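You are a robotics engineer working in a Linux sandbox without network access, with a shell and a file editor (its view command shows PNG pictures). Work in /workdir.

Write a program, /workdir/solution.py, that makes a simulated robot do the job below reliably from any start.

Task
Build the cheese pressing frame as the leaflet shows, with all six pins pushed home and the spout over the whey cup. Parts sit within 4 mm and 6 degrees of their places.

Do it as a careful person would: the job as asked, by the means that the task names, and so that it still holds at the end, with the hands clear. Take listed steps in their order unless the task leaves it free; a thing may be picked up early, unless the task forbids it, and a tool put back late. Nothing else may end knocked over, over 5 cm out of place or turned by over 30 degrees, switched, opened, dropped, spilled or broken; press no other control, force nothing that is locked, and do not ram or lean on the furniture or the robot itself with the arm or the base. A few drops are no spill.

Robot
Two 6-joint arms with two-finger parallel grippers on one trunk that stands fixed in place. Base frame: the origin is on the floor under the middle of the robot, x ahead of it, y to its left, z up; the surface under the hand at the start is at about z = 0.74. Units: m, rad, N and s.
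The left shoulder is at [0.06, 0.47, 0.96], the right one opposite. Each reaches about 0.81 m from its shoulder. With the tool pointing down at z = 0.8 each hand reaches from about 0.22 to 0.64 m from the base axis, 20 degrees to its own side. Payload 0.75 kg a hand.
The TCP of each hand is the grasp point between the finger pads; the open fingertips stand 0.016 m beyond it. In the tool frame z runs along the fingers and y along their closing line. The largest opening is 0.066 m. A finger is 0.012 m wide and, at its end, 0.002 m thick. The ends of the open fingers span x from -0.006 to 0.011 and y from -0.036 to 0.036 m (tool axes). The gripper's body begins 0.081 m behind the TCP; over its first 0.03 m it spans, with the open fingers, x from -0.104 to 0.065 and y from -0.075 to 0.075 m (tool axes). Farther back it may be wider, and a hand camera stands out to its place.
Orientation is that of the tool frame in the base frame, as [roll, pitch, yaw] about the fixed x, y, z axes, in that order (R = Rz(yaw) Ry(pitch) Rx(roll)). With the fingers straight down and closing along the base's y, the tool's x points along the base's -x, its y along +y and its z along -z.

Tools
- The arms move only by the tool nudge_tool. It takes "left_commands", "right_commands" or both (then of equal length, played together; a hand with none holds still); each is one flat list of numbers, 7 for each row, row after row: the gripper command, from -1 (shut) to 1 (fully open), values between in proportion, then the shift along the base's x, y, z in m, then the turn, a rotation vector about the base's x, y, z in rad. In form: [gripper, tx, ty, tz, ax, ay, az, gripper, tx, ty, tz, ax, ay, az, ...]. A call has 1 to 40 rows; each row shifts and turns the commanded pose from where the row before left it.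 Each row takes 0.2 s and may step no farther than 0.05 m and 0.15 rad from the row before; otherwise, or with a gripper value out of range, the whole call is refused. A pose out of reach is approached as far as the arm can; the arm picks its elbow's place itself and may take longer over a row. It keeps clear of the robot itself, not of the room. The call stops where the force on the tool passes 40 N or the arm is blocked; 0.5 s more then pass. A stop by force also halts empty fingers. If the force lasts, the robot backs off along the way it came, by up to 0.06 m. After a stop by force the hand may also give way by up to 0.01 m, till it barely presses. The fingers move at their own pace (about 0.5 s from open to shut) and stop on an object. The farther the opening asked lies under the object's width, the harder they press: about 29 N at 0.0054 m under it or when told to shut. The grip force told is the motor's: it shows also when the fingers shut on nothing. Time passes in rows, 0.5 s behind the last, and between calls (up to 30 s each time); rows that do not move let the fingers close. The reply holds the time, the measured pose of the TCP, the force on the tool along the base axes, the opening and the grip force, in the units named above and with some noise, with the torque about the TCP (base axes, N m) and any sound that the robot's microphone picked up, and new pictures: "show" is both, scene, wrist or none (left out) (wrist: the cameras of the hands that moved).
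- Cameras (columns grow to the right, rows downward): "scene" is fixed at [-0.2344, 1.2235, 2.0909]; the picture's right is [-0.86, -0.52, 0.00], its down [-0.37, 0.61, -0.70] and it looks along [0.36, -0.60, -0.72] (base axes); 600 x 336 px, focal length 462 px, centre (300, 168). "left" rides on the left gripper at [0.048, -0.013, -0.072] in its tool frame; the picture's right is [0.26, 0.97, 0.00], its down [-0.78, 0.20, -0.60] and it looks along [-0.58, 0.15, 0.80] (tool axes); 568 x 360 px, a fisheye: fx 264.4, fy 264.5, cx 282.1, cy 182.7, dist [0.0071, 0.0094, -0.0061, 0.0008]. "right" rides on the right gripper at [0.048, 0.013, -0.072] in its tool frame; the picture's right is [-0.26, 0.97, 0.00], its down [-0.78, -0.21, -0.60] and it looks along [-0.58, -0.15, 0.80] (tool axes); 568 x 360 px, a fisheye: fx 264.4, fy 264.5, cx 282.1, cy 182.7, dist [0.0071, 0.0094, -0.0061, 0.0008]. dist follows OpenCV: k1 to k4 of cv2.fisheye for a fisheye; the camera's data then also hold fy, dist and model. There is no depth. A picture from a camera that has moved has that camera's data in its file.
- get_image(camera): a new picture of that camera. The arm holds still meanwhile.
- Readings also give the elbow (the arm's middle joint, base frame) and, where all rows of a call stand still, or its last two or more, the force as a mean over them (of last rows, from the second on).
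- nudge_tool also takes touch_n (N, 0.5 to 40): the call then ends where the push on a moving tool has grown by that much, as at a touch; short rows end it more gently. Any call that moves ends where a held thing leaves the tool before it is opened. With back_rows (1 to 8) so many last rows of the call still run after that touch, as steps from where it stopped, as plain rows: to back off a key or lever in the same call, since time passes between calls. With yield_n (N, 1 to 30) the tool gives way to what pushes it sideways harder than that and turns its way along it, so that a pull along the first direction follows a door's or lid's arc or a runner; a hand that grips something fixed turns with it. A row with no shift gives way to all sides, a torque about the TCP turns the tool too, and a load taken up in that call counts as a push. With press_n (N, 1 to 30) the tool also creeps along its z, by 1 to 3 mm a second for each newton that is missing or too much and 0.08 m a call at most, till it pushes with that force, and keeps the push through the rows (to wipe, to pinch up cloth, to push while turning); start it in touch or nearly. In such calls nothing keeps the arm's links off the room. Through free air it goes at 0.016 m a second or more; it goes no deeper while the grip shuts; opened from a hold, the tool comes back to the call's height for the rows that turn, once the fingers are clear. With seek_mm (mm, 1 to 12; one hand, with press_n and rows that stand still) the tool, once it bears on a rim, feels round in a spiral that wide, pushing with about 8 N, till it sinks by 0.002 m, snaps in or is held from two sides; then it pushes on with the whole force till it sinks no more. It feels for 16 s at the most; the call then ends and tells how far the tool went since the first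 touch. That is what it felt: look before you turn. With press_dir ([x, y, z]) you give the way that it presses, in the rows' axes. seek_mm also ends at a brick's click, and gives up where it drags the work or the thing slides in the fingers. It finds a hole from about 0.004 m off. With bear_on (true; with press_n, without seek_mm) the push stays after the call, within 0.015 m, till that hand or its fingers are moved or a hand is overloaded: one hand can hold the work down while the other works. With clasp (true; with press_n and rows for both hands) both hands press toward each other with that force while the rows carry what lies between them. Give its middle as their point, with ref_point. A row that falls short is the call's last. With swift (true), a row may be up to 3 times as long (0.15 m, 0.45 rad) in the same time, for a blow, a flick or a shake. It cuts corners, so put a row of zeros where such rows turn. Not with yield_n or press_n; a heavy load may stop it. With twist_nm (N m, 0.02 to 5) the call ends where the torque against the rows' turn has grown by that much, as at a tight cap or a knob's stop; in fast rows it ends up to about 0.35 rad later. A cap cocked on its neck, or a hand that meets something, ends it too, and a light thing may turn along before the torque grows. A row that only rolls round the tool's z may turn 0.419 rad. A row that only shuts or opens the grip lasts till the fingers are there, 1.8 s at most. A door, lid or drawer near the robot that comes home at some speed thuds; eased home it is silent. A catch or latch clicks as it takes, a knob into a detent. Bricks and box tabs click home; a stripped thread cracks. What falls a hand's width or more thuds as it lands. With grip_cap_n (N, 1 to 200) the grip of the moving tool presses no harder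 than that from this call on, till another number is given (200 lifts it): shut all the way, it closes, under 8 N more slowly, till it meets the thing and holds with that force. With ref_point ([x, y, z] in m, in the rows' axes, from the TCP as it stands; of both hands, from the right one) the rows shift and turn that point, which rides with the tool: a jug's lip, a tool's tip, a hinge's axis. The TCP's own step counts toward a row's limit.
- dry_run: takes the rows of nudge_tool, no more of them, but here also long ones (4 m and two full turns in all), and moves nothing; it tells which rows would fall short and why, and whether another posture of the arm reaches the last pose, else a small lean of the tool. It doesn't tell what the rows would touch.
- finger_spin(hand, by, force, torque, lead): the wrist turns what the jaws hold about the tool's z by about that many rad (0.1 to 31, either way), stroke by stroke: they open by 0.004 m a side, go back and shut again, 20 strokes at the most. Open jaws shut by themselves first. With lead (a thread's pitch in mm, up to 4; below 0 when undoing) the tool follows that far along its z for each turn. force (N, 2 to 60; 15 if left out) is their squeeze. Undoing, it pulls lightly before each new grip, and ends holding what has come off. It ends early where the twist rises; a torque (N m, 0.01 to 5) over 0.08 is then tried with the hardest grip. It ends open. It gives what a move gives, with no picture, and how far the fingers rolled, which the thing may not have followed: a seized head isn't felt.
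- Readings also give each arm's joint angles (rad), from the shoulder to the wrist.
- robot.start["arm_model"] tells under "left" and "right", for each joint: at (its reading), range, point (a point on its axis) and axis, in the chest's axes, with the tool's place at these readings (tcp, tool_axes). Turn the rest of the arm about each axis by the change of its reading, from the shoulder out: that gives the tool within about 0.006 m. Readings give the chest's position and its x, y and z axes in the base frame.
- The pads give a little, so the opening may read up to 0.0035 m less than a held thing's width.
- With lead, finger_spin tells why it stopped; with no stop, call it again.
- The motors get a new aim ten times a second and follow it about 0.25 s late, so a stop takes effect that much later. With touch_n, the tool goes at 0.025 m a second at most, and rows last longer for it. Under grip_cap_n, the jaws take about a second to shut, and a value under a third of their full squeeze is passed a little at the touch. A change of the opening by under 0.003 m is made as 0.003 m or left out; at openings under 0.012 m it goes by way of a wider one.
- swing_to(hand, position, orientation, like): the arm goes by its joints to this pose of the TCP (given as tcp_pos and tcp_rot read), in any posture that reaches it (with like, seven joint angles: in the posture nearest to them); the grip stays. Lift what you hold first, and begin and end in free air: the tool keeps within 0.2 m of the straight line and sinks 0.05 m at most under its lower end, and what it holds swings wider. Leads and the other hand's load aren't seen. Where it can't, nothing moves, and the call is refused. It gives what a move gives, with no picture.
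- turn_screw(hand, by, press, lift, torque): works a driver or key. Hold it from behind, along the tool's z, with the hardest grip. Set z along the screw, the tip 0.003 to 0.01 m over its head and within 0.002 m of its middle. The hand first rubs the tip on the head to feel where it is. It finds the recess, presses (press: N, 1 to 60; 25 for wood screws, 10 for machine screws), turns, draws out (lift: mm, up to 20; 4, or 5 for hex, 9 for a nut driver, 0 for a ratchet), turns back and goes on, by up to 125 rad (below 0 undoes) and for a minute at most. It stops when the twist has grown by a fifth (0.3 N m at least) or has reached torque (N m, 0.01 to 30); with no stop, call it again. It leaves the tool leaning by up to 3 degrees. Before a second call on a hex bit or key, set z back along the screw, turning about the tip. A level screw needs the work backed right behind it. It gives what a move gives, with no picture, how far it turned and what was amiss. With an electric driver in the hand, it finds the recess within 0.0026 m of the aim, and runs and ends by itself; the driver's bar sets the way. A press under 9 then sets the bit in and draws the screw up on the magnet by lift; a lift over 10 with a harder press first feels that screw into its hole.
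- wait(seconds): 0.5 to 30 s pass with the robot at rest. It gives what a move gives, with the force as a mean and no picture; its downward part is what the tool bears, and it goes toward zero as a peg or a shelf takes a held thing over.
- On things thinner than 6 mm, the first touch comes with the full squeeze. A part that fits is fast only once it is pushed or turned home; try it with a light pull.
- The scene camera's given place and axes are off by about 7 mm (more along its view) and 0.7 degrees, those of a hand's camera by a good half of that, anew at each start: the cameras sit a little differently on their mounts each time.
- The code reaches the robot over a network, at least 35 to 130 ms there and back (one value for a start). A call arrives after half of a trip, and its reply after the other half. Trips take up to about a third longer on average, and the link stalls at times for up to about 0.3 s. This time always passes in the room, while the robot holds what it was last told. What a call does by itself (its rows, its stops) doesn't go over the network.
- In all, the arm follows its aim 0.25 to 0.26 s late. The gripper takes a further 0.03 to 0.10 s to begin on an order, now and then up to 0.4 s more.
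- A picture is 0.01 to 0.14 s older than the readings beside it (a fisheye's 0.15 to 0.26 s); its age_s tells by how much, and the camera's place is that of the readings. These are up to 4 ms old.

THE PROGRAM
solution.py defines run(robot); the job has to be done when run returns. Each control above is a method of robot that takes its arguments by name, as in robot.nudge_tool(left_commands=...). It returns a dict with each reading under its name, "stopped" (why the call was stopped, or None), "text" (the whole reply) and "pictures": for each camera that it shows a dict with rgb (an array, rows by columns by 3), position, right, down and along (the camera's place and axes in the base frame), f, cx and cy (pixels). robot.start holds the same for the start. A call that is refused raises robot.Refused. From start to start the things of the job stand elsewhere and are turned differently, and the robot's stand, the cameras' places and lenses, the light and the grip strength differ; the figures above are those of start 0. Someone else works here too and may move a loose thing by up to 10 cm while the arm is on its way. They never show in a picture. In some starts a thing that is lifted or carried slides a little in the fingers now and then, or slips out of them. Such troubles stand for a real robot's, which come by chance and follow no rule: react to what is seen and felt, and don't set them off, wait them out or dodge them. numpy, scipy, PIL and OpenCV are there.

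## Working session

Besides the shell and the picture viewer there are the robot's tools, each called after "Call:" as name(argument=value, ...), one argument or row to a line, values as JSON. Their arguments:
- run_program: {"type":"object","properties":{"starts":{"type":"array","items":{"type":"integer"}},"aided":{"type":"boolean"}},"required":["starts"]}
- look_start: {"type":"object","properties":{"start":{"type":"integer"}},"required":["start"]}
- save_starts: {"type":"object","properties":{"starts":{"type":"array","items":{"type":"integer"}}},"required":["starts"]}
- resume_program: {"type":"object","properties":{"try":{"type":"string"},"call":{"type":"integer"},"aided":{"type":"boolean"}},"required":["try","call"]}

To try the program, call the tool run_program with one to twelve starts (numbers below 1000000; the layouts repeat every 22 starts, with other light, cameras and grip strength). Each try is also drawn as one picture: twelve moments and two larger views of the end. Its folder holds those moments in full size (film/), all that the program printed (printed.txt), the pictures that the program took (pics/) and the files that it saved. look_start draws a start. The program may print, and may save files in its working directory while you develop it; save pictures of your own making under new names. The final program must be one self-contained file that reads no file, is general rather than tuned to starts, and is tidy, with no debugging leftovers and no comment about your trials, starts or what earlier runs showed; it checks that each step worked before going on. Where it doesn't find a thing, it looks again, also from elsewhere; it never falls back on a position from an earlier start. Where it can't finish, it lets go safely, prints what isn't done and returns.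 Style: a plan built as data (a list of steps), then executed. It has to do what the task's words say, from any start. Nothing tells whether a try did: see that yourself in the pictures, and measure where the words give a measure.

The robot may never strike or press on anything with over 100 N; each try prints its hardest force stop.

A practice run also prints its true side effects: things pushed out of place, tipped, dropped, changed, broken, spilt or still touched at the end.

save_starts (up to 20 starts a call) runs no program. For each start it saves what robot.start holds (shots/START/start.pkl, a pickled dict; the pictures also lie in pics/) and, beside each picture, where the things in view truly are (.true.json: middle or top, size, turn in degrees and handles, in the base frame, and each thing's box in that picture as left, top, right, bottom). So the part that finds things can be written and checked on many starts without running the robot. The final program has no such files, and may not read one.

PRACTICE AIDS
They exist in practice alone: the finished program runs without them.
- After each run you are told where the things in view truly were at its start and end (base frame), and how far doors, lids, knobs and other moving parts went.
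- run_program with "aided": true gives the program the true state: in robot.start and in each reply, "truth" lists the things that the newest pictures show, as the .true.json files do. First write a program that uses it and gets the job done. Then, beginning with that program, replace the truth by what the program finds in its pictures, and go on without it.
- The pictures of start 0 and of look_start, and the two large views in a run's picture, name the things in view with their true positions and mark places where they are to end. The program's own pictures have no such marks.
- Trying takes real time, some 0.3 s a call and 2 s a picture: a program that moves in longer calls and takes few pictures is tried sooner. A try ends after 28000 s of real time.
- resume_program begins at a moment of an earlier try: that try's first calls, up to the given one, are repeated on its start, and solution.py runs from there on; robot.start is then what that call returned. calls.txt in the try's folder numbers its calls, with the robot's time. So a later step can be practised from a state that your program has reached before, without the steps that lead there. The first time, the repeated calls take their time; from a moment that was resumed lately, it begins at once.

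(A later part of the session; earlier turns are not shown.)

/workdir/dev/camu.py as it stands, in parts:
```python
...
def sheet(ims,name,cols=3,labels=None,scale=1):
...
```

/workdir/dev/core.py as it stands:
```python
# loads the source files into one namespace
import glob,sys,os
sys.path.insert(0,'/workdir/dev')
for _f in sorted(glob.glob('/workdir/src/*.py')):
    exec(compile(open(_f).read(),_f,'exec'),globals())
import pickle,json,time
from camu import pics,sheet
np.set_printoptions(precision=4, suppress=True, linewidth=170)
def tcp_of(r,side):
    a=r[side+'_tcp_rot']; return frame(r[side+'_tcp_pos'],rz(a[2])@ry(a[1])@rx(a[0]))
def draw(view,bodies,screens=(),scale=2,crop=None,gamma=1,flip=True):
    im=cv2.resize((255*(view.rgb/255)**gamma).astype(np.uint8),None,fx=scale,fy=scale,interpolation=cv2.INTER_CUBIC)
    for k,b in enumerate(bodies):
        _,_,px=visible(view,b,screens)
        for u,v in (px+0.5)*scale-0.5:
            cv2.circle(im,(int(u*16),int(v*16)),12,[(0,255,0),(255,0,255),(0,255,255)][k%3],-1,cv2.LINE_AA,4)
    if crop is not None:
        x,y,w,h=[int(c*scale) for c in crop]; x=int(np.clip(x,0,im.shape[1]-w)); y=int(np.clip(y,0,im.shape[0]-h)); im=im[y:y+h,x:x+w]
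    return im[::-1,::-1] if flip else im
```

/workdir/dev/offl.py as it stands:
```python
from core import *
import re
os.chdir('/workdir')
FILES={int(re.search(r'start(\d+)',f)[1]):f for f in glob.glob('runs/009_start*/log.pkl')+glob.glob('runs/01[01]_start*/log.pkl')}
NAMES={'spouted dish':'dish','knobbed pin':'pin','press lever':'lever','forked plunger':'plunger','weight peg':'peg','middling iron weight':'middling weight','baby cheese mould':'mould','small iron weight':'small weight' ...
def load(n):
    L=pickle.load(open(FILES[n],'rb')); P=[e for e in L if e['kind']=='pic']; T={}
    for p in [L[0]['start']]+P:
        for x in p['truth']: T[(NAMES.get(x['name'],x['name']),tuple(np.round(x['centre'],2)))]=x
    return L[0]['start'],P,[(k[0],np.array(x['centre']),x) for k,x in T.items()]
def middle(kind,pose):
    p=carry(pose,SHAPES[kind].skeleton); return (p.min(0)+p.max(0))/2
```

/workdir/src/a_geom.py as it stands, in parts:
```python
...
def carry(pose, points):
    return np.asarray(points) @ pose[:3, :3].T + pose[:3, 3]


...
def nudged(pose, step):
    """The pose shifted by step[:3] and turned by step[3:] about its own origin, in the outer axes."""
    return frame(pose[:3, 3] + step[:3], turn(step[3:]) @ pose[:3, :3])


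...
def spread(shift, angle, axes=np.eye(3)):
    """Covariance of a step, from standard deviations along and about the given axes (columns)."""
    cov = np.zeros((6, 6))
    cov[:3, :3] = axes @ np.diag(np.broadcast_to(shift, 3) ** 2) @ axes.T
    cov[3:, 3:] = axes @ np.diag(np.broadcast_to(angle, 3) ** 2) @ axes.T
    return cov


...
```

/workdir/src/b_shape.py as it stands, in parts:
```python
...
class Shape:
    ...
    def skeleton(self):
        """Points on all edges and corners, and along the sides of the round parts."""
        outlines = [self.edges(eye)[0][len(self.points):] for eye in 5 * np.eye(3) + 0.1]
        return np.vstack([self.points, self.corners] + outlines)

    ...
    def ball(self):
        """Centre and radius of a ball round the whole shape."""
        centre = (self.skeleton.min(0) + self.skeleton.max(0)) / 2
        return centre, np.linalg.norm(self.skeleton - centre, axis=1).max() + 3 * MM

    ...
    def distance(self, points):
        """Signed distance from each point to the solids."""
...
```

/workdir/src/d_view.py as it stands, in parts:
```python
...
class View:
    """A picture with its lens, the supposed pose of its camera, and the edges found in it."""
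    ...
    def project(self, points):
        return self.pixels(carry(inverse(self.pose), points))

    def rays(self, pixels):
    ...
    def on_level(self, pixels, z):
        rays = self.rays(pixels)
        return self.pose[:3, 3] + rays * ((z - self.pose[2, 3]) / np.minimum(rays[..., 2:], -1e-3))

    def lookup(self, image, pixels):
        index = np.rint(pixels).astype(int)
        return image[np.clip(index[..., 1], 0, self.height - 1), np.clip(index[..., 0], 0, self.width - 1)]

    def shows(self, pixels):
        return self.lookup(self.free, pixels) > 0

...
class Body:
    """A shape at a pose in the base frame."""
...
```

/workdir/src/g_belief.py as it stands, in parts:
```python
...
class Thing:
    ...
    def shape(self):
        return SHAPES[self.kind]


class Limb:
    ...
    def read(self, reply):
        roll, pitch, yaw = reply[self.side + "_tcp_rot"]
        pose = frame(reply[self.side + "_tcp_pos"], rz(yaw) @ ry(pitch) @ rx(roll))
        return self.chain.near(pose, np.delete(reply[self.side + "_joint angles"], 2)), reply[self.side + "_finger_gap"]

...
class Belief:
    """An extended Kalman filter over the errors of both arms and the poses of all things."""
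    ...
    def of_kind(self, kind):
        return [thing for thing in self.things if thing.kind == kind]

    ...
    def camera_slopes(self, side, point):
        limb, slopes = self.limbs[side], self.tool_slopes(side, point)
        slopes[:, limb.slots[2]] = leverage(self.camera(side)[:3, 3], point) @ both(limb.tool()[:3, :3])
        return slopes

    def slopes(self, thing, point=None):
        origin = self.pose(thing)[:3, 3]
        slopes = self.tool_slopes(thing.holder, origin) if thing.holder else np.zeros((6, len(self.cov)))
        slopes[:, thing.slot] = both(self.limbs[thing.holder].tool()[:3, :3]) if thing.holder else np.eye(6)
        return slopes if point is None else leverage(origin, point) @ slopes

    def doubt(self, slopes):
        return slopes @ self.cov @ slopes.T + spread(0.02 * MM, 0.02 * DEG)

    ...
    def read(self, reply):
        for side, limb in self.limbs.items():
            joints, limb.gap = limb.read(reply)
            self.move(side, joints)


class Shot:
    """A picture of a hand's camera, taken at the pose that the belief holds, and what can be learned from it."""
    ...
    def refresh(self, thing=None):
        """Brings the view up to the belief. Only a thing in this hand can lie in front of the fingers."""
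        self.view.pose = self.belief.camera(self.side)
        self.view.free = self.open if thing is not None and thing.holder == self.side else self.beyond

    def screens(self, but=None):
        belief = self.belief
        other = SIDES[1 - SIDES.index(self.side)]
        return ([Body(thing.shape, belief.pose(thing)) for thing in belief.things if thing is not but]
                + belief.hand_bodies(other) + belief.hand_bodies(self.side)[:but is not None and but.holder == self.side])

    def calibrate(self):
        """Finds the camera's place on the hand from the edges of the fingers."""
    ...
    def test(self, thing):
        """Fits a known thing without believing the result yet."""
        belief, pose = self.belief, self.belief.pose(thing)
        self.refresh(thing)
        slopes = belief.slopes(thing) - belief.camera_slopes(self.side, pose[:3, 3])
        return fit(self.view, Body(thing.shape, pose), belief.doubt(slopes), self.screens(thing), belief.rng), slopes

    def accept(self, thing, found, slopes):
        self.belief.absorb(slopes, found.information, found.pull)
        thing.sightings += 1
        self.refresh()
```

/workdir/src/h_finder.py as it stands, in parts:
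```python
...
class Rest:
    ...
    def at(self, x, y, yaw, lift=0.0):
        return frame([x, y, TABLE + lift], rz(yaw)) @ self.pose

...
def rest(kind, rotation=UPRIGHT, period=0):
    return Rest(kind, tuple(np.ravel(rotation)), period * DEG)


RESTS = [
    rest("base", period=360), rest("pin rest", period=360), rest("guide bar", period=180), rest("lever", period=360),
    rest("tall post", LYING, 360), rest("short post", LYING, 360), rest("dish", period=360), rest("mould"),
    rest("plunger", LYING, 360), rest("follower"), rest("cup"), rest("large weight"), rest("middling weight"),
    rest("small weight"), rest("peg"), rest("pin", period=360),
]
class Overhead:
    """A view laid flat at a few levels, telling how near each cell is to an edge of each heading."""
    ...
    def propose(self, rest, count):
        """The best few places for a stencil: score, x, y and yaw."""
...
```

```bash
cd /workdir; cat >> src/h_finder.py <<'E'


def lying_doubt(kind, wide):
    """How much the pose of a thing on the table may differ from a supposed one. Pins and the peg may lie on others."""
    height, tilt = {"pin": (6 * MM, 10 * DEG), "peg": (3 * MM, 0.5 * DEG)}.get(kind, (0.3 * MM, 0.3 * DEG))
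    return spread([wide, wide, height], [tilt, tilt, wide / (1.0 * MM) * DEG])


@dataclass
class Candidate:
    kind: str
    pose: np.ndarray
    found: Fit
    score: float


def candidates(shot, overhead, rest, count):
    belief, view = shot.belief, shot.view
    for score, x, y, yaw in overhead.propose(rest, count):
        if score < 0.2:
            break
        pose = rest.at(x, y, yaw)
        camera = belief.doubt(belief.camera_slopes(shot.side, pose[:3, 3]))
        found = fit(view, Body(SHAPES[rest.kind], pose), camera + lying_doubt(rest.kind, 30 * MM), shot.screens(), belief.rng,
                    camera + lying_doubt(rest.kind, 2.5 * MM))
        if found:
            yield Candidate(rest.kind, pose, found, score)
E
cat > dev/t.py <<'E'
from offl import *
rec=[]
@functools.lru_cache(None)
def core(kind):
    s=SHAPES[kind]; lo,hi=s.skeleton.min(0),s.skeleton.max(0); p=np.random.default_rng(0).uniform(lo,hi,(4000,3)); p=p[s.distance(p)<-1.2*MM]
    if kind=='pin': p=p[p[:,0]<-3*MM]
    return p[:60]
def colour(s,kind,pose):
    px=s.view.project(carry(pose,core(kind))); px=px[s.view.shows(px)]
    return np.median(s.view.lookup(s.view.smooth,px),0) if len(px)>5 else np.zeros(3)
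for n in map(int,sys.argv[2:]):
    st,P,T=load(n); b=Belief(st); t0=time.time()
    for i in (2,1,3,0,4,5,6,7,8,9,10,11):
        e=P[i]; b.read(e['r']); s=Shot(b,e['side'],e['pic'])
        if i<4: s.calibrate()
        if i==2:
            o=Overhead(s.view,s.view.pose[:2,3]+[0.08,0],0.36)
            c=max(candidates(s,o,RESTS[0],3),key=lambda c:c.found.agreement)
            th=b.add('base',c.pose,lying_doubt('base',30*MM)); s.accept(th,c.found,b.slopes(th)-b.camera_slopes(s.side,c.pose[:3,3])); print(n,'base',th.pose[:3,3],round(c.found.agreement,2),end=' ')
        else:
            for th in sorted(b.things,key=lambda t:-t.shape.ball[1]):
                f,sl=s.test(th)
                if f: rec.append(('track',n,i,th.kind,f.agreement,f.extent))
                if f and f.agreement>0.42 and f.extent>12: s.accept(th,f,sl)
        s.refresh(); o=Overhead(s.view,s.view.pose[:2,3]+[0.08,0],0.36)
        tab=np.median(s.view.smooth[(s.view.free>0)&(s.view.smooth[...,2]>s.view.smooth[...,0]*1.1)&(s.view.smooth[...,2]>90)],0)
        for r in RESTS[1:]:
            if len(b.of_kind(r.kind))>=(6 if r.kind=='pin' else 1): continue
            for c in sorted(candidates(s,o,r,8 if r.kind=='pin' else 3),key=lambda c:-c.found.agreement):
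                pose=nudged(c.pose,c.found.step); m=middle(c.kind,pose)
                ds=[np.linalg.norm((m-x[1])[:2]) for x in T if x[0]==c.kind]; d=min(ds) if ds else -1
                dup=any(np.linalg.norm(middle(c.kind,t.pose)-m)<0.025 for t in b.of_kind(c.kind))
                rec.append(('cand',n,i,c.kind,c.score,c.found.agreement,c.found.extent,d,colour(s,c.kind,pose),tab,dup,m))
                if not dup and (0<=d<0.02 or d<0 and c.found.agreement>0.6 and c.kind!='pin' and not b.of_kind(c.kind)) and c.found.agreement>0.5 and (c.kind=='pin' or not b.of_kind(c.kind)):
                    th=b.add(c.kind,c.pose,lying_doubt(c.kind,30*MM)); f,sl=None,b.slopes(th)-b.camera_slopes(s.side,c.pose[:3,3]); s.accept(th,c.found,sl); break
    err=[min(np.linalg.norm(middle(t.kind,t.pose)-x[1]) for x in T if x[0]==t.kind) for t in b.things if any(x[0]==t.kind for x in T)]
    print(len(b.things),'err mm',np.round(np.array(err)*1e3).astype(int),round(time.time()-t0),flush=True)
pickle.dump(rec,open(sys.argv[1],'wb'))
E
export OMP_NUM_THREADS=1 OPENBLAS_NUM_THREADS=1; (python dev/t.py /tmp/r1.pkl 22 23 24 25 26 27 28 29 30 31 > /tmp/o1 2>&1 &  python dev/t.py /tmp/r2.pkl 32 33 34 35 36 37 38 39 40 41 > /tmp/o2 2>&1; wait); cat /tmp/o1 /tmp/o2
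```

```text
22 base [0.4844 0.1455 0.74  ] 0.79 20 err mm [7 8 8 6 7 6 9 6 8 7 8 8 8 6 8] 11
23 base [0.53  0.047 0.74 ] 0.9 19 err mm [ 9 12  7  4 10 10 15 12 13  8 10 16 14 14 12 14] 12
24 base [0.4798 0.2056 0.74  ] 0.81 21 err mm [ 2  6  2  5  4  2  1  1  5  2  1  4  2  2  5  2 12] 9
25 base [0.4864 0.0971 0.74  ] 0.85 19 err mm [5 7 5 2 5 4 4 4 6 4 1 7 5 3] 11
26 base [ 0.4854 -0.003   0.74  ] 0.84 21 err mm [7 6 6 7 3 4 6 2 4 7 8 5 8 6 1 5 8] 10
27 base [0.4328 0.2082 0.74  ] 0.91 21 err mm [5 2 5 5 6 4 5 5 8 7 2 4 4 8 4 3 7] 10
28 base [0.4809 0.1002 0.74  ] 0.79 19 err mm [2 6 5 3 2 2 7 2 5 2 6 2 2 7 2] 12
29 base [0.4318 0.1516 0.74  ] 0.85 20 err mm [6 3 2 2 4 5 3 1 3 5 5 5 4 2 3] 11
30 base [0.4403 0.1076 0.74  ] 0.87 20 err mm [ 5  7  9  9  9  7  7  7  4  7  5 10  4  5  9] 10
31 base [0.4319 0.2062 0.74  ] 0.87 20 err mm [ 3  9  2  7  3  7  5  4  4  4  4  3  4  4  2 11] 10
32 base [0.4402 0.0518 0.74  ] 0.89 20 err mm [ 6 10 10  8  8  5 10  9  6  3  8  8 13  6 12] 10
33 base [0.4381 0.0524 0.74  ] 0.88 20 err mm [4 5 4 1 2 3 4 4 4 2 3 5 5 3 5] 11
34 base [0.4309 0.1552 0.74  ] 0.89 20 err mm [ 4  3  3  6  3  4  2  2  3  1  1  7  7  9  8  2 20] 10
35 base [ 0.4242 -0.0523  0.74  ] 0.9 20 err mm [4 9 3 4 7 3 1 4 6 4 3 3 6 5 6 7] 11
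36 base [0.4438 0.1522 0.74  ] 0.86 19 err mm [13  9 12  7 13 11 13 14 11 15 15 19  7  7] 12
37 base [0.4733 0.1422 0.74  ] 0.89 19 err mm [5 6 7 4 3 4 6 3 6 6 5 3 6 9 2] 13
38 base [0.4759 0.2045 0.74  ] 0.87 20 err mm [ 1  6  4  3  3  3  6  4  7  5  4  4  5 14  8  5] 10
39 base [0.3801 0.0413 0.74  ] 0.89 21 err mm [ 3  5  4  2 10  9  3  5  3  5  3  4  6 14  5  5  4] 10
40 base [0.4303 0.1509 0.74  ] 0.86 19 err mm [1 5 2 3 4 3 3 3 1 3 2 1 5 1 3] 11
41 base [0.4332 0.1476 0.74  ] 0.92 20 err mm [1 2 5 6 8 6 8 7 9 8 4 4 7 9 3 5] 11
```

```bash
cd /workdir; cat > /tmp/a.py <<'E'
import pickle,numpy as np
np.set_printoptions(precision=2,suppress=True,linewidth=190)
R=pickle.load(open('/tmp/r1.pkl','rb'))+pickle.load(open('/tmp/r2.pkl','rb'))
C=[r for r in R if r[0]=='cand' and not r[10]]
for k in dict.fromkeys(r[3] for r in C):
    c=[r for r in C if r[3]==k]; t=[r for r in c if 0<=r[7]<0.02 or (r[7]<0 and r[5]>0.7)]; f=[r for r in c if r[7]>0.03]
    tr=[r[4] for r in R if r[0]=='track' and r[3]==k and r[5]>20]
    print(k,len(t),'ag',np.percentile([r[5] for r in t],[0,10,50]),'ext',np.percentile([r[6] for r in t],[0,50]),'sc',np.percentile([r[4] for r in t],[0,50]),'| false',len(f),np.sort([r[5] for r in f])[-4:],'| track',np.percentile(tr,[2,10,50]))
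    col=np.array([r[8] for r in t if r[8].sum()>0]); tab=np.array([r[9] for r in t if r[8].sum()>0])
    l=np.log(col+10); lt=np.log(tab+10)
    F=lambda l:np.stack([l[:,0]-l[:,2],l[:,1]-(l[:,0]+l[:,2])/2,l.mean(1)],1)
    a=F(l); a[:,2]-=F(lt)[:,2]
    print('      warm,green,light',a.mean(0),a.std(0),a.min(0),a.max(0),' wb',(F(l)-F(lt)).std(0))
print(F(lt).mean(0),F(lt).std(0))
E
python /tmp/a.py
```

```text
pin rest 16 ag [0.74 0.78 0.88] ext [ 97.16 167.48] sc [0.36 0.5 ] | false 0 [] | track [0.29 0.46 0.84]
      warm,green,light [-0.    0.01  0.39] [0.03 0.01 0.05] [-0.05 -0.01  0.29] [0.06 0.04 0.48]  wb [0.03 0.02 0.05]
guide bar 20 ag [0.79 0.84 0.9 ] ext [125.79 184.04] sc [0.36 0.46] | false 75 [0.61 0.63 0.66 0.89] | track [0.8  0.86 0.91]
      warm,green,light [ 0.48  0.02 -0.15] [0.12 0.02 0.13] [ 0.21 -0.01 -0.43] [0.71 0.05 0.06]  wb [0.11 0.02 0.13]
lever 20 ag [0.79 0.86 0.9 ] ext [121.6  183.88] sc [0.44 0.56] | false 42 [0.68 0.72 0.75 0.76] | track [0.75 0.83 0.9 ]
      warm,green,light [ 0.59  0.03 -0.43] [0.07 0.02 0.24] [ 0.48 -0.01 -1.09] [ 0.72  0.07 -0.15]  wb [0.08 0.02 0.24]
tall post 14 ag [0.36 0.52 0.85] ext [ 97.26 183.09] sc [0.36 0.42] | false 473 [0.72 0.77 0.77 0.77] | track [0.76 0.79 0.86]
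      warm,green,light [ 0.47  0.08 -0.05] [0.26 0.05 0.17] [-0.16 -0.04 -0.48] [0.65 0.13 0.13]  wb [0.27 0.05 0.17]
short post 20 ag [0.83 0.84 0.9 ] ext [ 65.28 124.35] sc [0.41 0.54] | false 210 [0.83 0.83 0.85 0.9 ] | track [0.64 0.8  0.88]
      warm,green,light [0.5  0.1  0.08] [0.09 0.03 0.06] [ 0.32  0.06 -0.04] [0.64 0.18 0.2 ]  wb [0.1  0.02 0.06]
dish 20 ag [0.57 0.7  0.76] ext [53.42 94.4 ] sc [0.37 0.56] | false 60 [0.61 0.65 0.7  0.74] | track [0.37 0.58 0.73]
      warm,green,light [0.01 0.02 0.15] [0.04 0.02 0.11] [-0.06  0.   -0.02] [0.11 0.06 0.45]  wb [0.03 0.02 0.11]
mould 20 ag [0.73 0.8  0.87] ext [ 77.03 108.58] sc [0.34 0.52] | false 243 [0.61 0.63 0.69 0.7 ] | track [0.75 0.79 0.85]
      warm,green,light [0.33 0.12 0.21] [0.13 0.05 0.11] [0.   0.   0.09] [0.52 0.17 0.48]  wb [0.13 0.05 0.11]
plunger 20 ag [0.5  0.6  0.82] ext [51.11 98.03] sc [0.52 0.6 ] | false 256 [0.68 0.7  0.74 0.85] | track [0.39 0.69 0.82]
      warm,green,light [-0.04  0.01  0.2 ] [0.1  0.02 0.23] [-0.37 -0.   -0.43] [0.07 0.04 0.43]  wb [0.11 0.02 0.23]
follower 20 ag [0.67 0.72 0.81] ext [42.81 69.39] sc [0.41 0.59] | false 36 [0.59 0.65 0.89 0.95] | track [0.67 0.72 0.82]
      warm,green,light [-0.73  0.   -0.13] [0.1  0.02 0.08] [-0.94 -0.04 -0.26] [-0.53  0.05  0.04]  wb [0.08 0.03 0.08]
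cup 13 ag [0.71 0.73 0.85] ext [13.83 44.57] sc [0.36 0.49] | false 0 [] | track [0.16 0.27 0.8 ]
      warm,green,light [ 0.77  0.28 -0.35] [0.28 0.13 0.25] [-0.02 -0.01 -0.66] [0.99 0.4  0.36]  wb [0.28 0.12 0.25]
large weight 20 ag [0.8  0.85 0.92] ext [35.23 57.15] sc [0.4  0.63] | false 80 [0.63 0.71 0.72 0.74] | track [0.81 0.83 0.91]
      warm,green,light [-0.01  0.01 -0.54] [0.05 0.01 0.07] [-0.11 -0.01 -0.66] [ 0.08  0.04 -0.36]  wb [0.02 0.02 0.07]
middling weight 18 ag [0.77 0.8  0.9 ] ext [26.77 39.99] sc [0.42 0.62] | false 66 [0.71 0.73 0.75 0.91] | track [0.36 0.83 0.9 ]
      warm,green,light [-0.03  0.01 -0.61] [0.04 0.01 0.1 ] [-0.11 -0.01 -0.83] [ 0.05  0.03 -0.48]  wb [0.02 0.02 0.1 ]
small weight 17 ag [0.7  0.7  0.77] ext [ 5.4 18.1] sc [0.41 0.59] | false 11 [0.78 0.79 0.82 0.85] | track [0.48 0.62 0.84]
      warm,green,light [ 0.3   0.01 -0.5 ] [0.39 0.02 0.19] [-0.83 -0.01 -0.75] [0.68 0.05 0.04]  wb [0.38 0.02 0.19]
peg 20 ag [0.82 0.86 0.9 ] ext [12.52 43.59] sc [0.35 0.55] | false 131 [0.61 0.63 0.63 0.69] | track [0.36 0.8  0.88]
      warm,green,light [ 0.89  0.28 -0.47] [0.11 0.04 0.16] [ 0.68  0.21 -0.77] [ 1.1   0.35 -0.14]  wb [0.1  0.04 0.16]
pin 106 ag [0.7  0.83 0.88] ext [15.02 37.77] sc [0.47 0.59] | false 847 [0.91 0.92 0.92 0.98] | track [0.65 0.76 0.84]
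      warm,green,light [ 0.87 -0.32 -0.25] [0.08 0.03 0.08] [ 0.58 -0.37 -0.49] [ 1.08 -0.22  0.03]  wb [0.09 0.03 0.08]
[-0.31  0.03  5.11] [0.04 0.02 0.1 ]
```

```bash
cd /workdir; cat > /tmp/a.py <<'E'
import sys; sys.path.insert(0,'/workdir/dev')
from offl import *
ims=[]
for n in (22,26,31,35,39,27):
    st,P,T=load(n); im=st['pictures']['scene']['rgb']; ims.append(cv2.resize(im[20:230,130:380],None,fx=2.25,fy=2.25,interpolation=cv2.INTER_CUBIC))
sheet(ims,'v/a.png',3)
E
python /tmp/a.py
```

```text
(no output)
```

View /workdir/v/a.png

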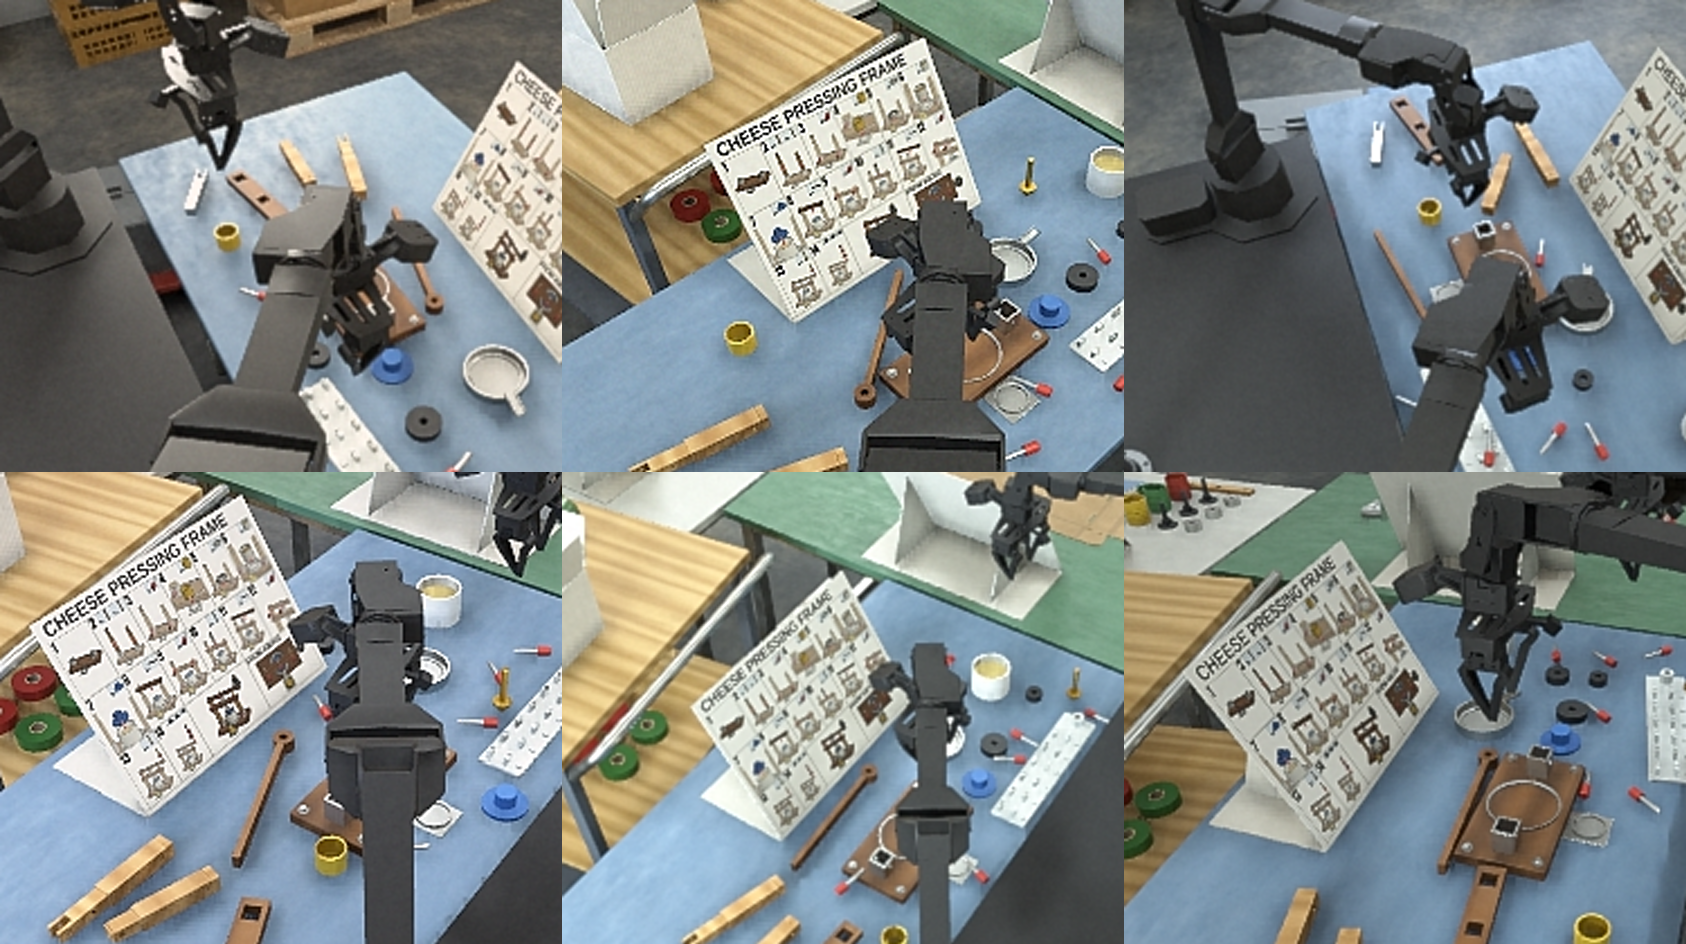

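```bash
cd /workdir; cat > /tmp/a.py <<'E'
import sys; sys.path.insert(0,'/workdir/dev')
from offl import *
for n,o,pts in ((27,(1124,472),[(1325,852),(1184,678),(1342,541),(1440,690),(1211,822)]),(35,(0,472),[(146,815),(29,626),(241,492),(328,672),(54,770)]),(39,(562,472),[(781,840),(690,708),(841,570),(915,690),(701,795)]),(26,(562,0),[(795,321),(703,141),(923,38),(982,213),(727,262)])):
    st,P,T=load(n); v=View(st['pictures']['scene']); px=(np.array(pts)-o+.5)/2.25-.5+[130,20]; e=v.pose[:3,3]
    g=v.on_level(px,0.742); r=v.rays(px); TL=e+r[1]*(g[0,1]-e[1])/r[1,1]; TR=e+r[2]*(TL[2]-e[2])/r[2,2]
    print(n,'BL',g[0],'BR',g[3],'foot',g[4],'TL',TL,'TR',TR)
E
python /tmp/a.py
```

```text
27 BL [0.6655 0.372  0.742 ] BR [ 0.6613 -0.0506  0.742 ] foot [0.8487 0.3665 0.742 ] TL [0.8108 0.372  0.992 ] TR [ 0.8113 -0.0484  0.992 ]
35 BL [0.6745 0.1705 0.742 ] BR [ 0.6573 -0.2402  0.742 ] foot [0.8518 0.1763 0.742 ] TL [0.8216 0.1705 1.0028] TR [ 0.8237 -0.259   1.0028]
39 BL [0.5892 0.1549 0.742 ] BR [ 0.588  -0.2994  0.742 ] foot [0.7825 0.1475 0.742 ] TL [0.7388 0.1549 1.0039] TR [ 0.7325 -0.2766  1.0039]
26 BL [0.7386 0.1519 0.742 ] BR [ 0.7141 -0.2441  0.742 ] foot [0.924  0.1583 0.742 ] TL [0.8888 0.1519 1.0073] TR [ 0.8776 -0.257   1.0073]
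```

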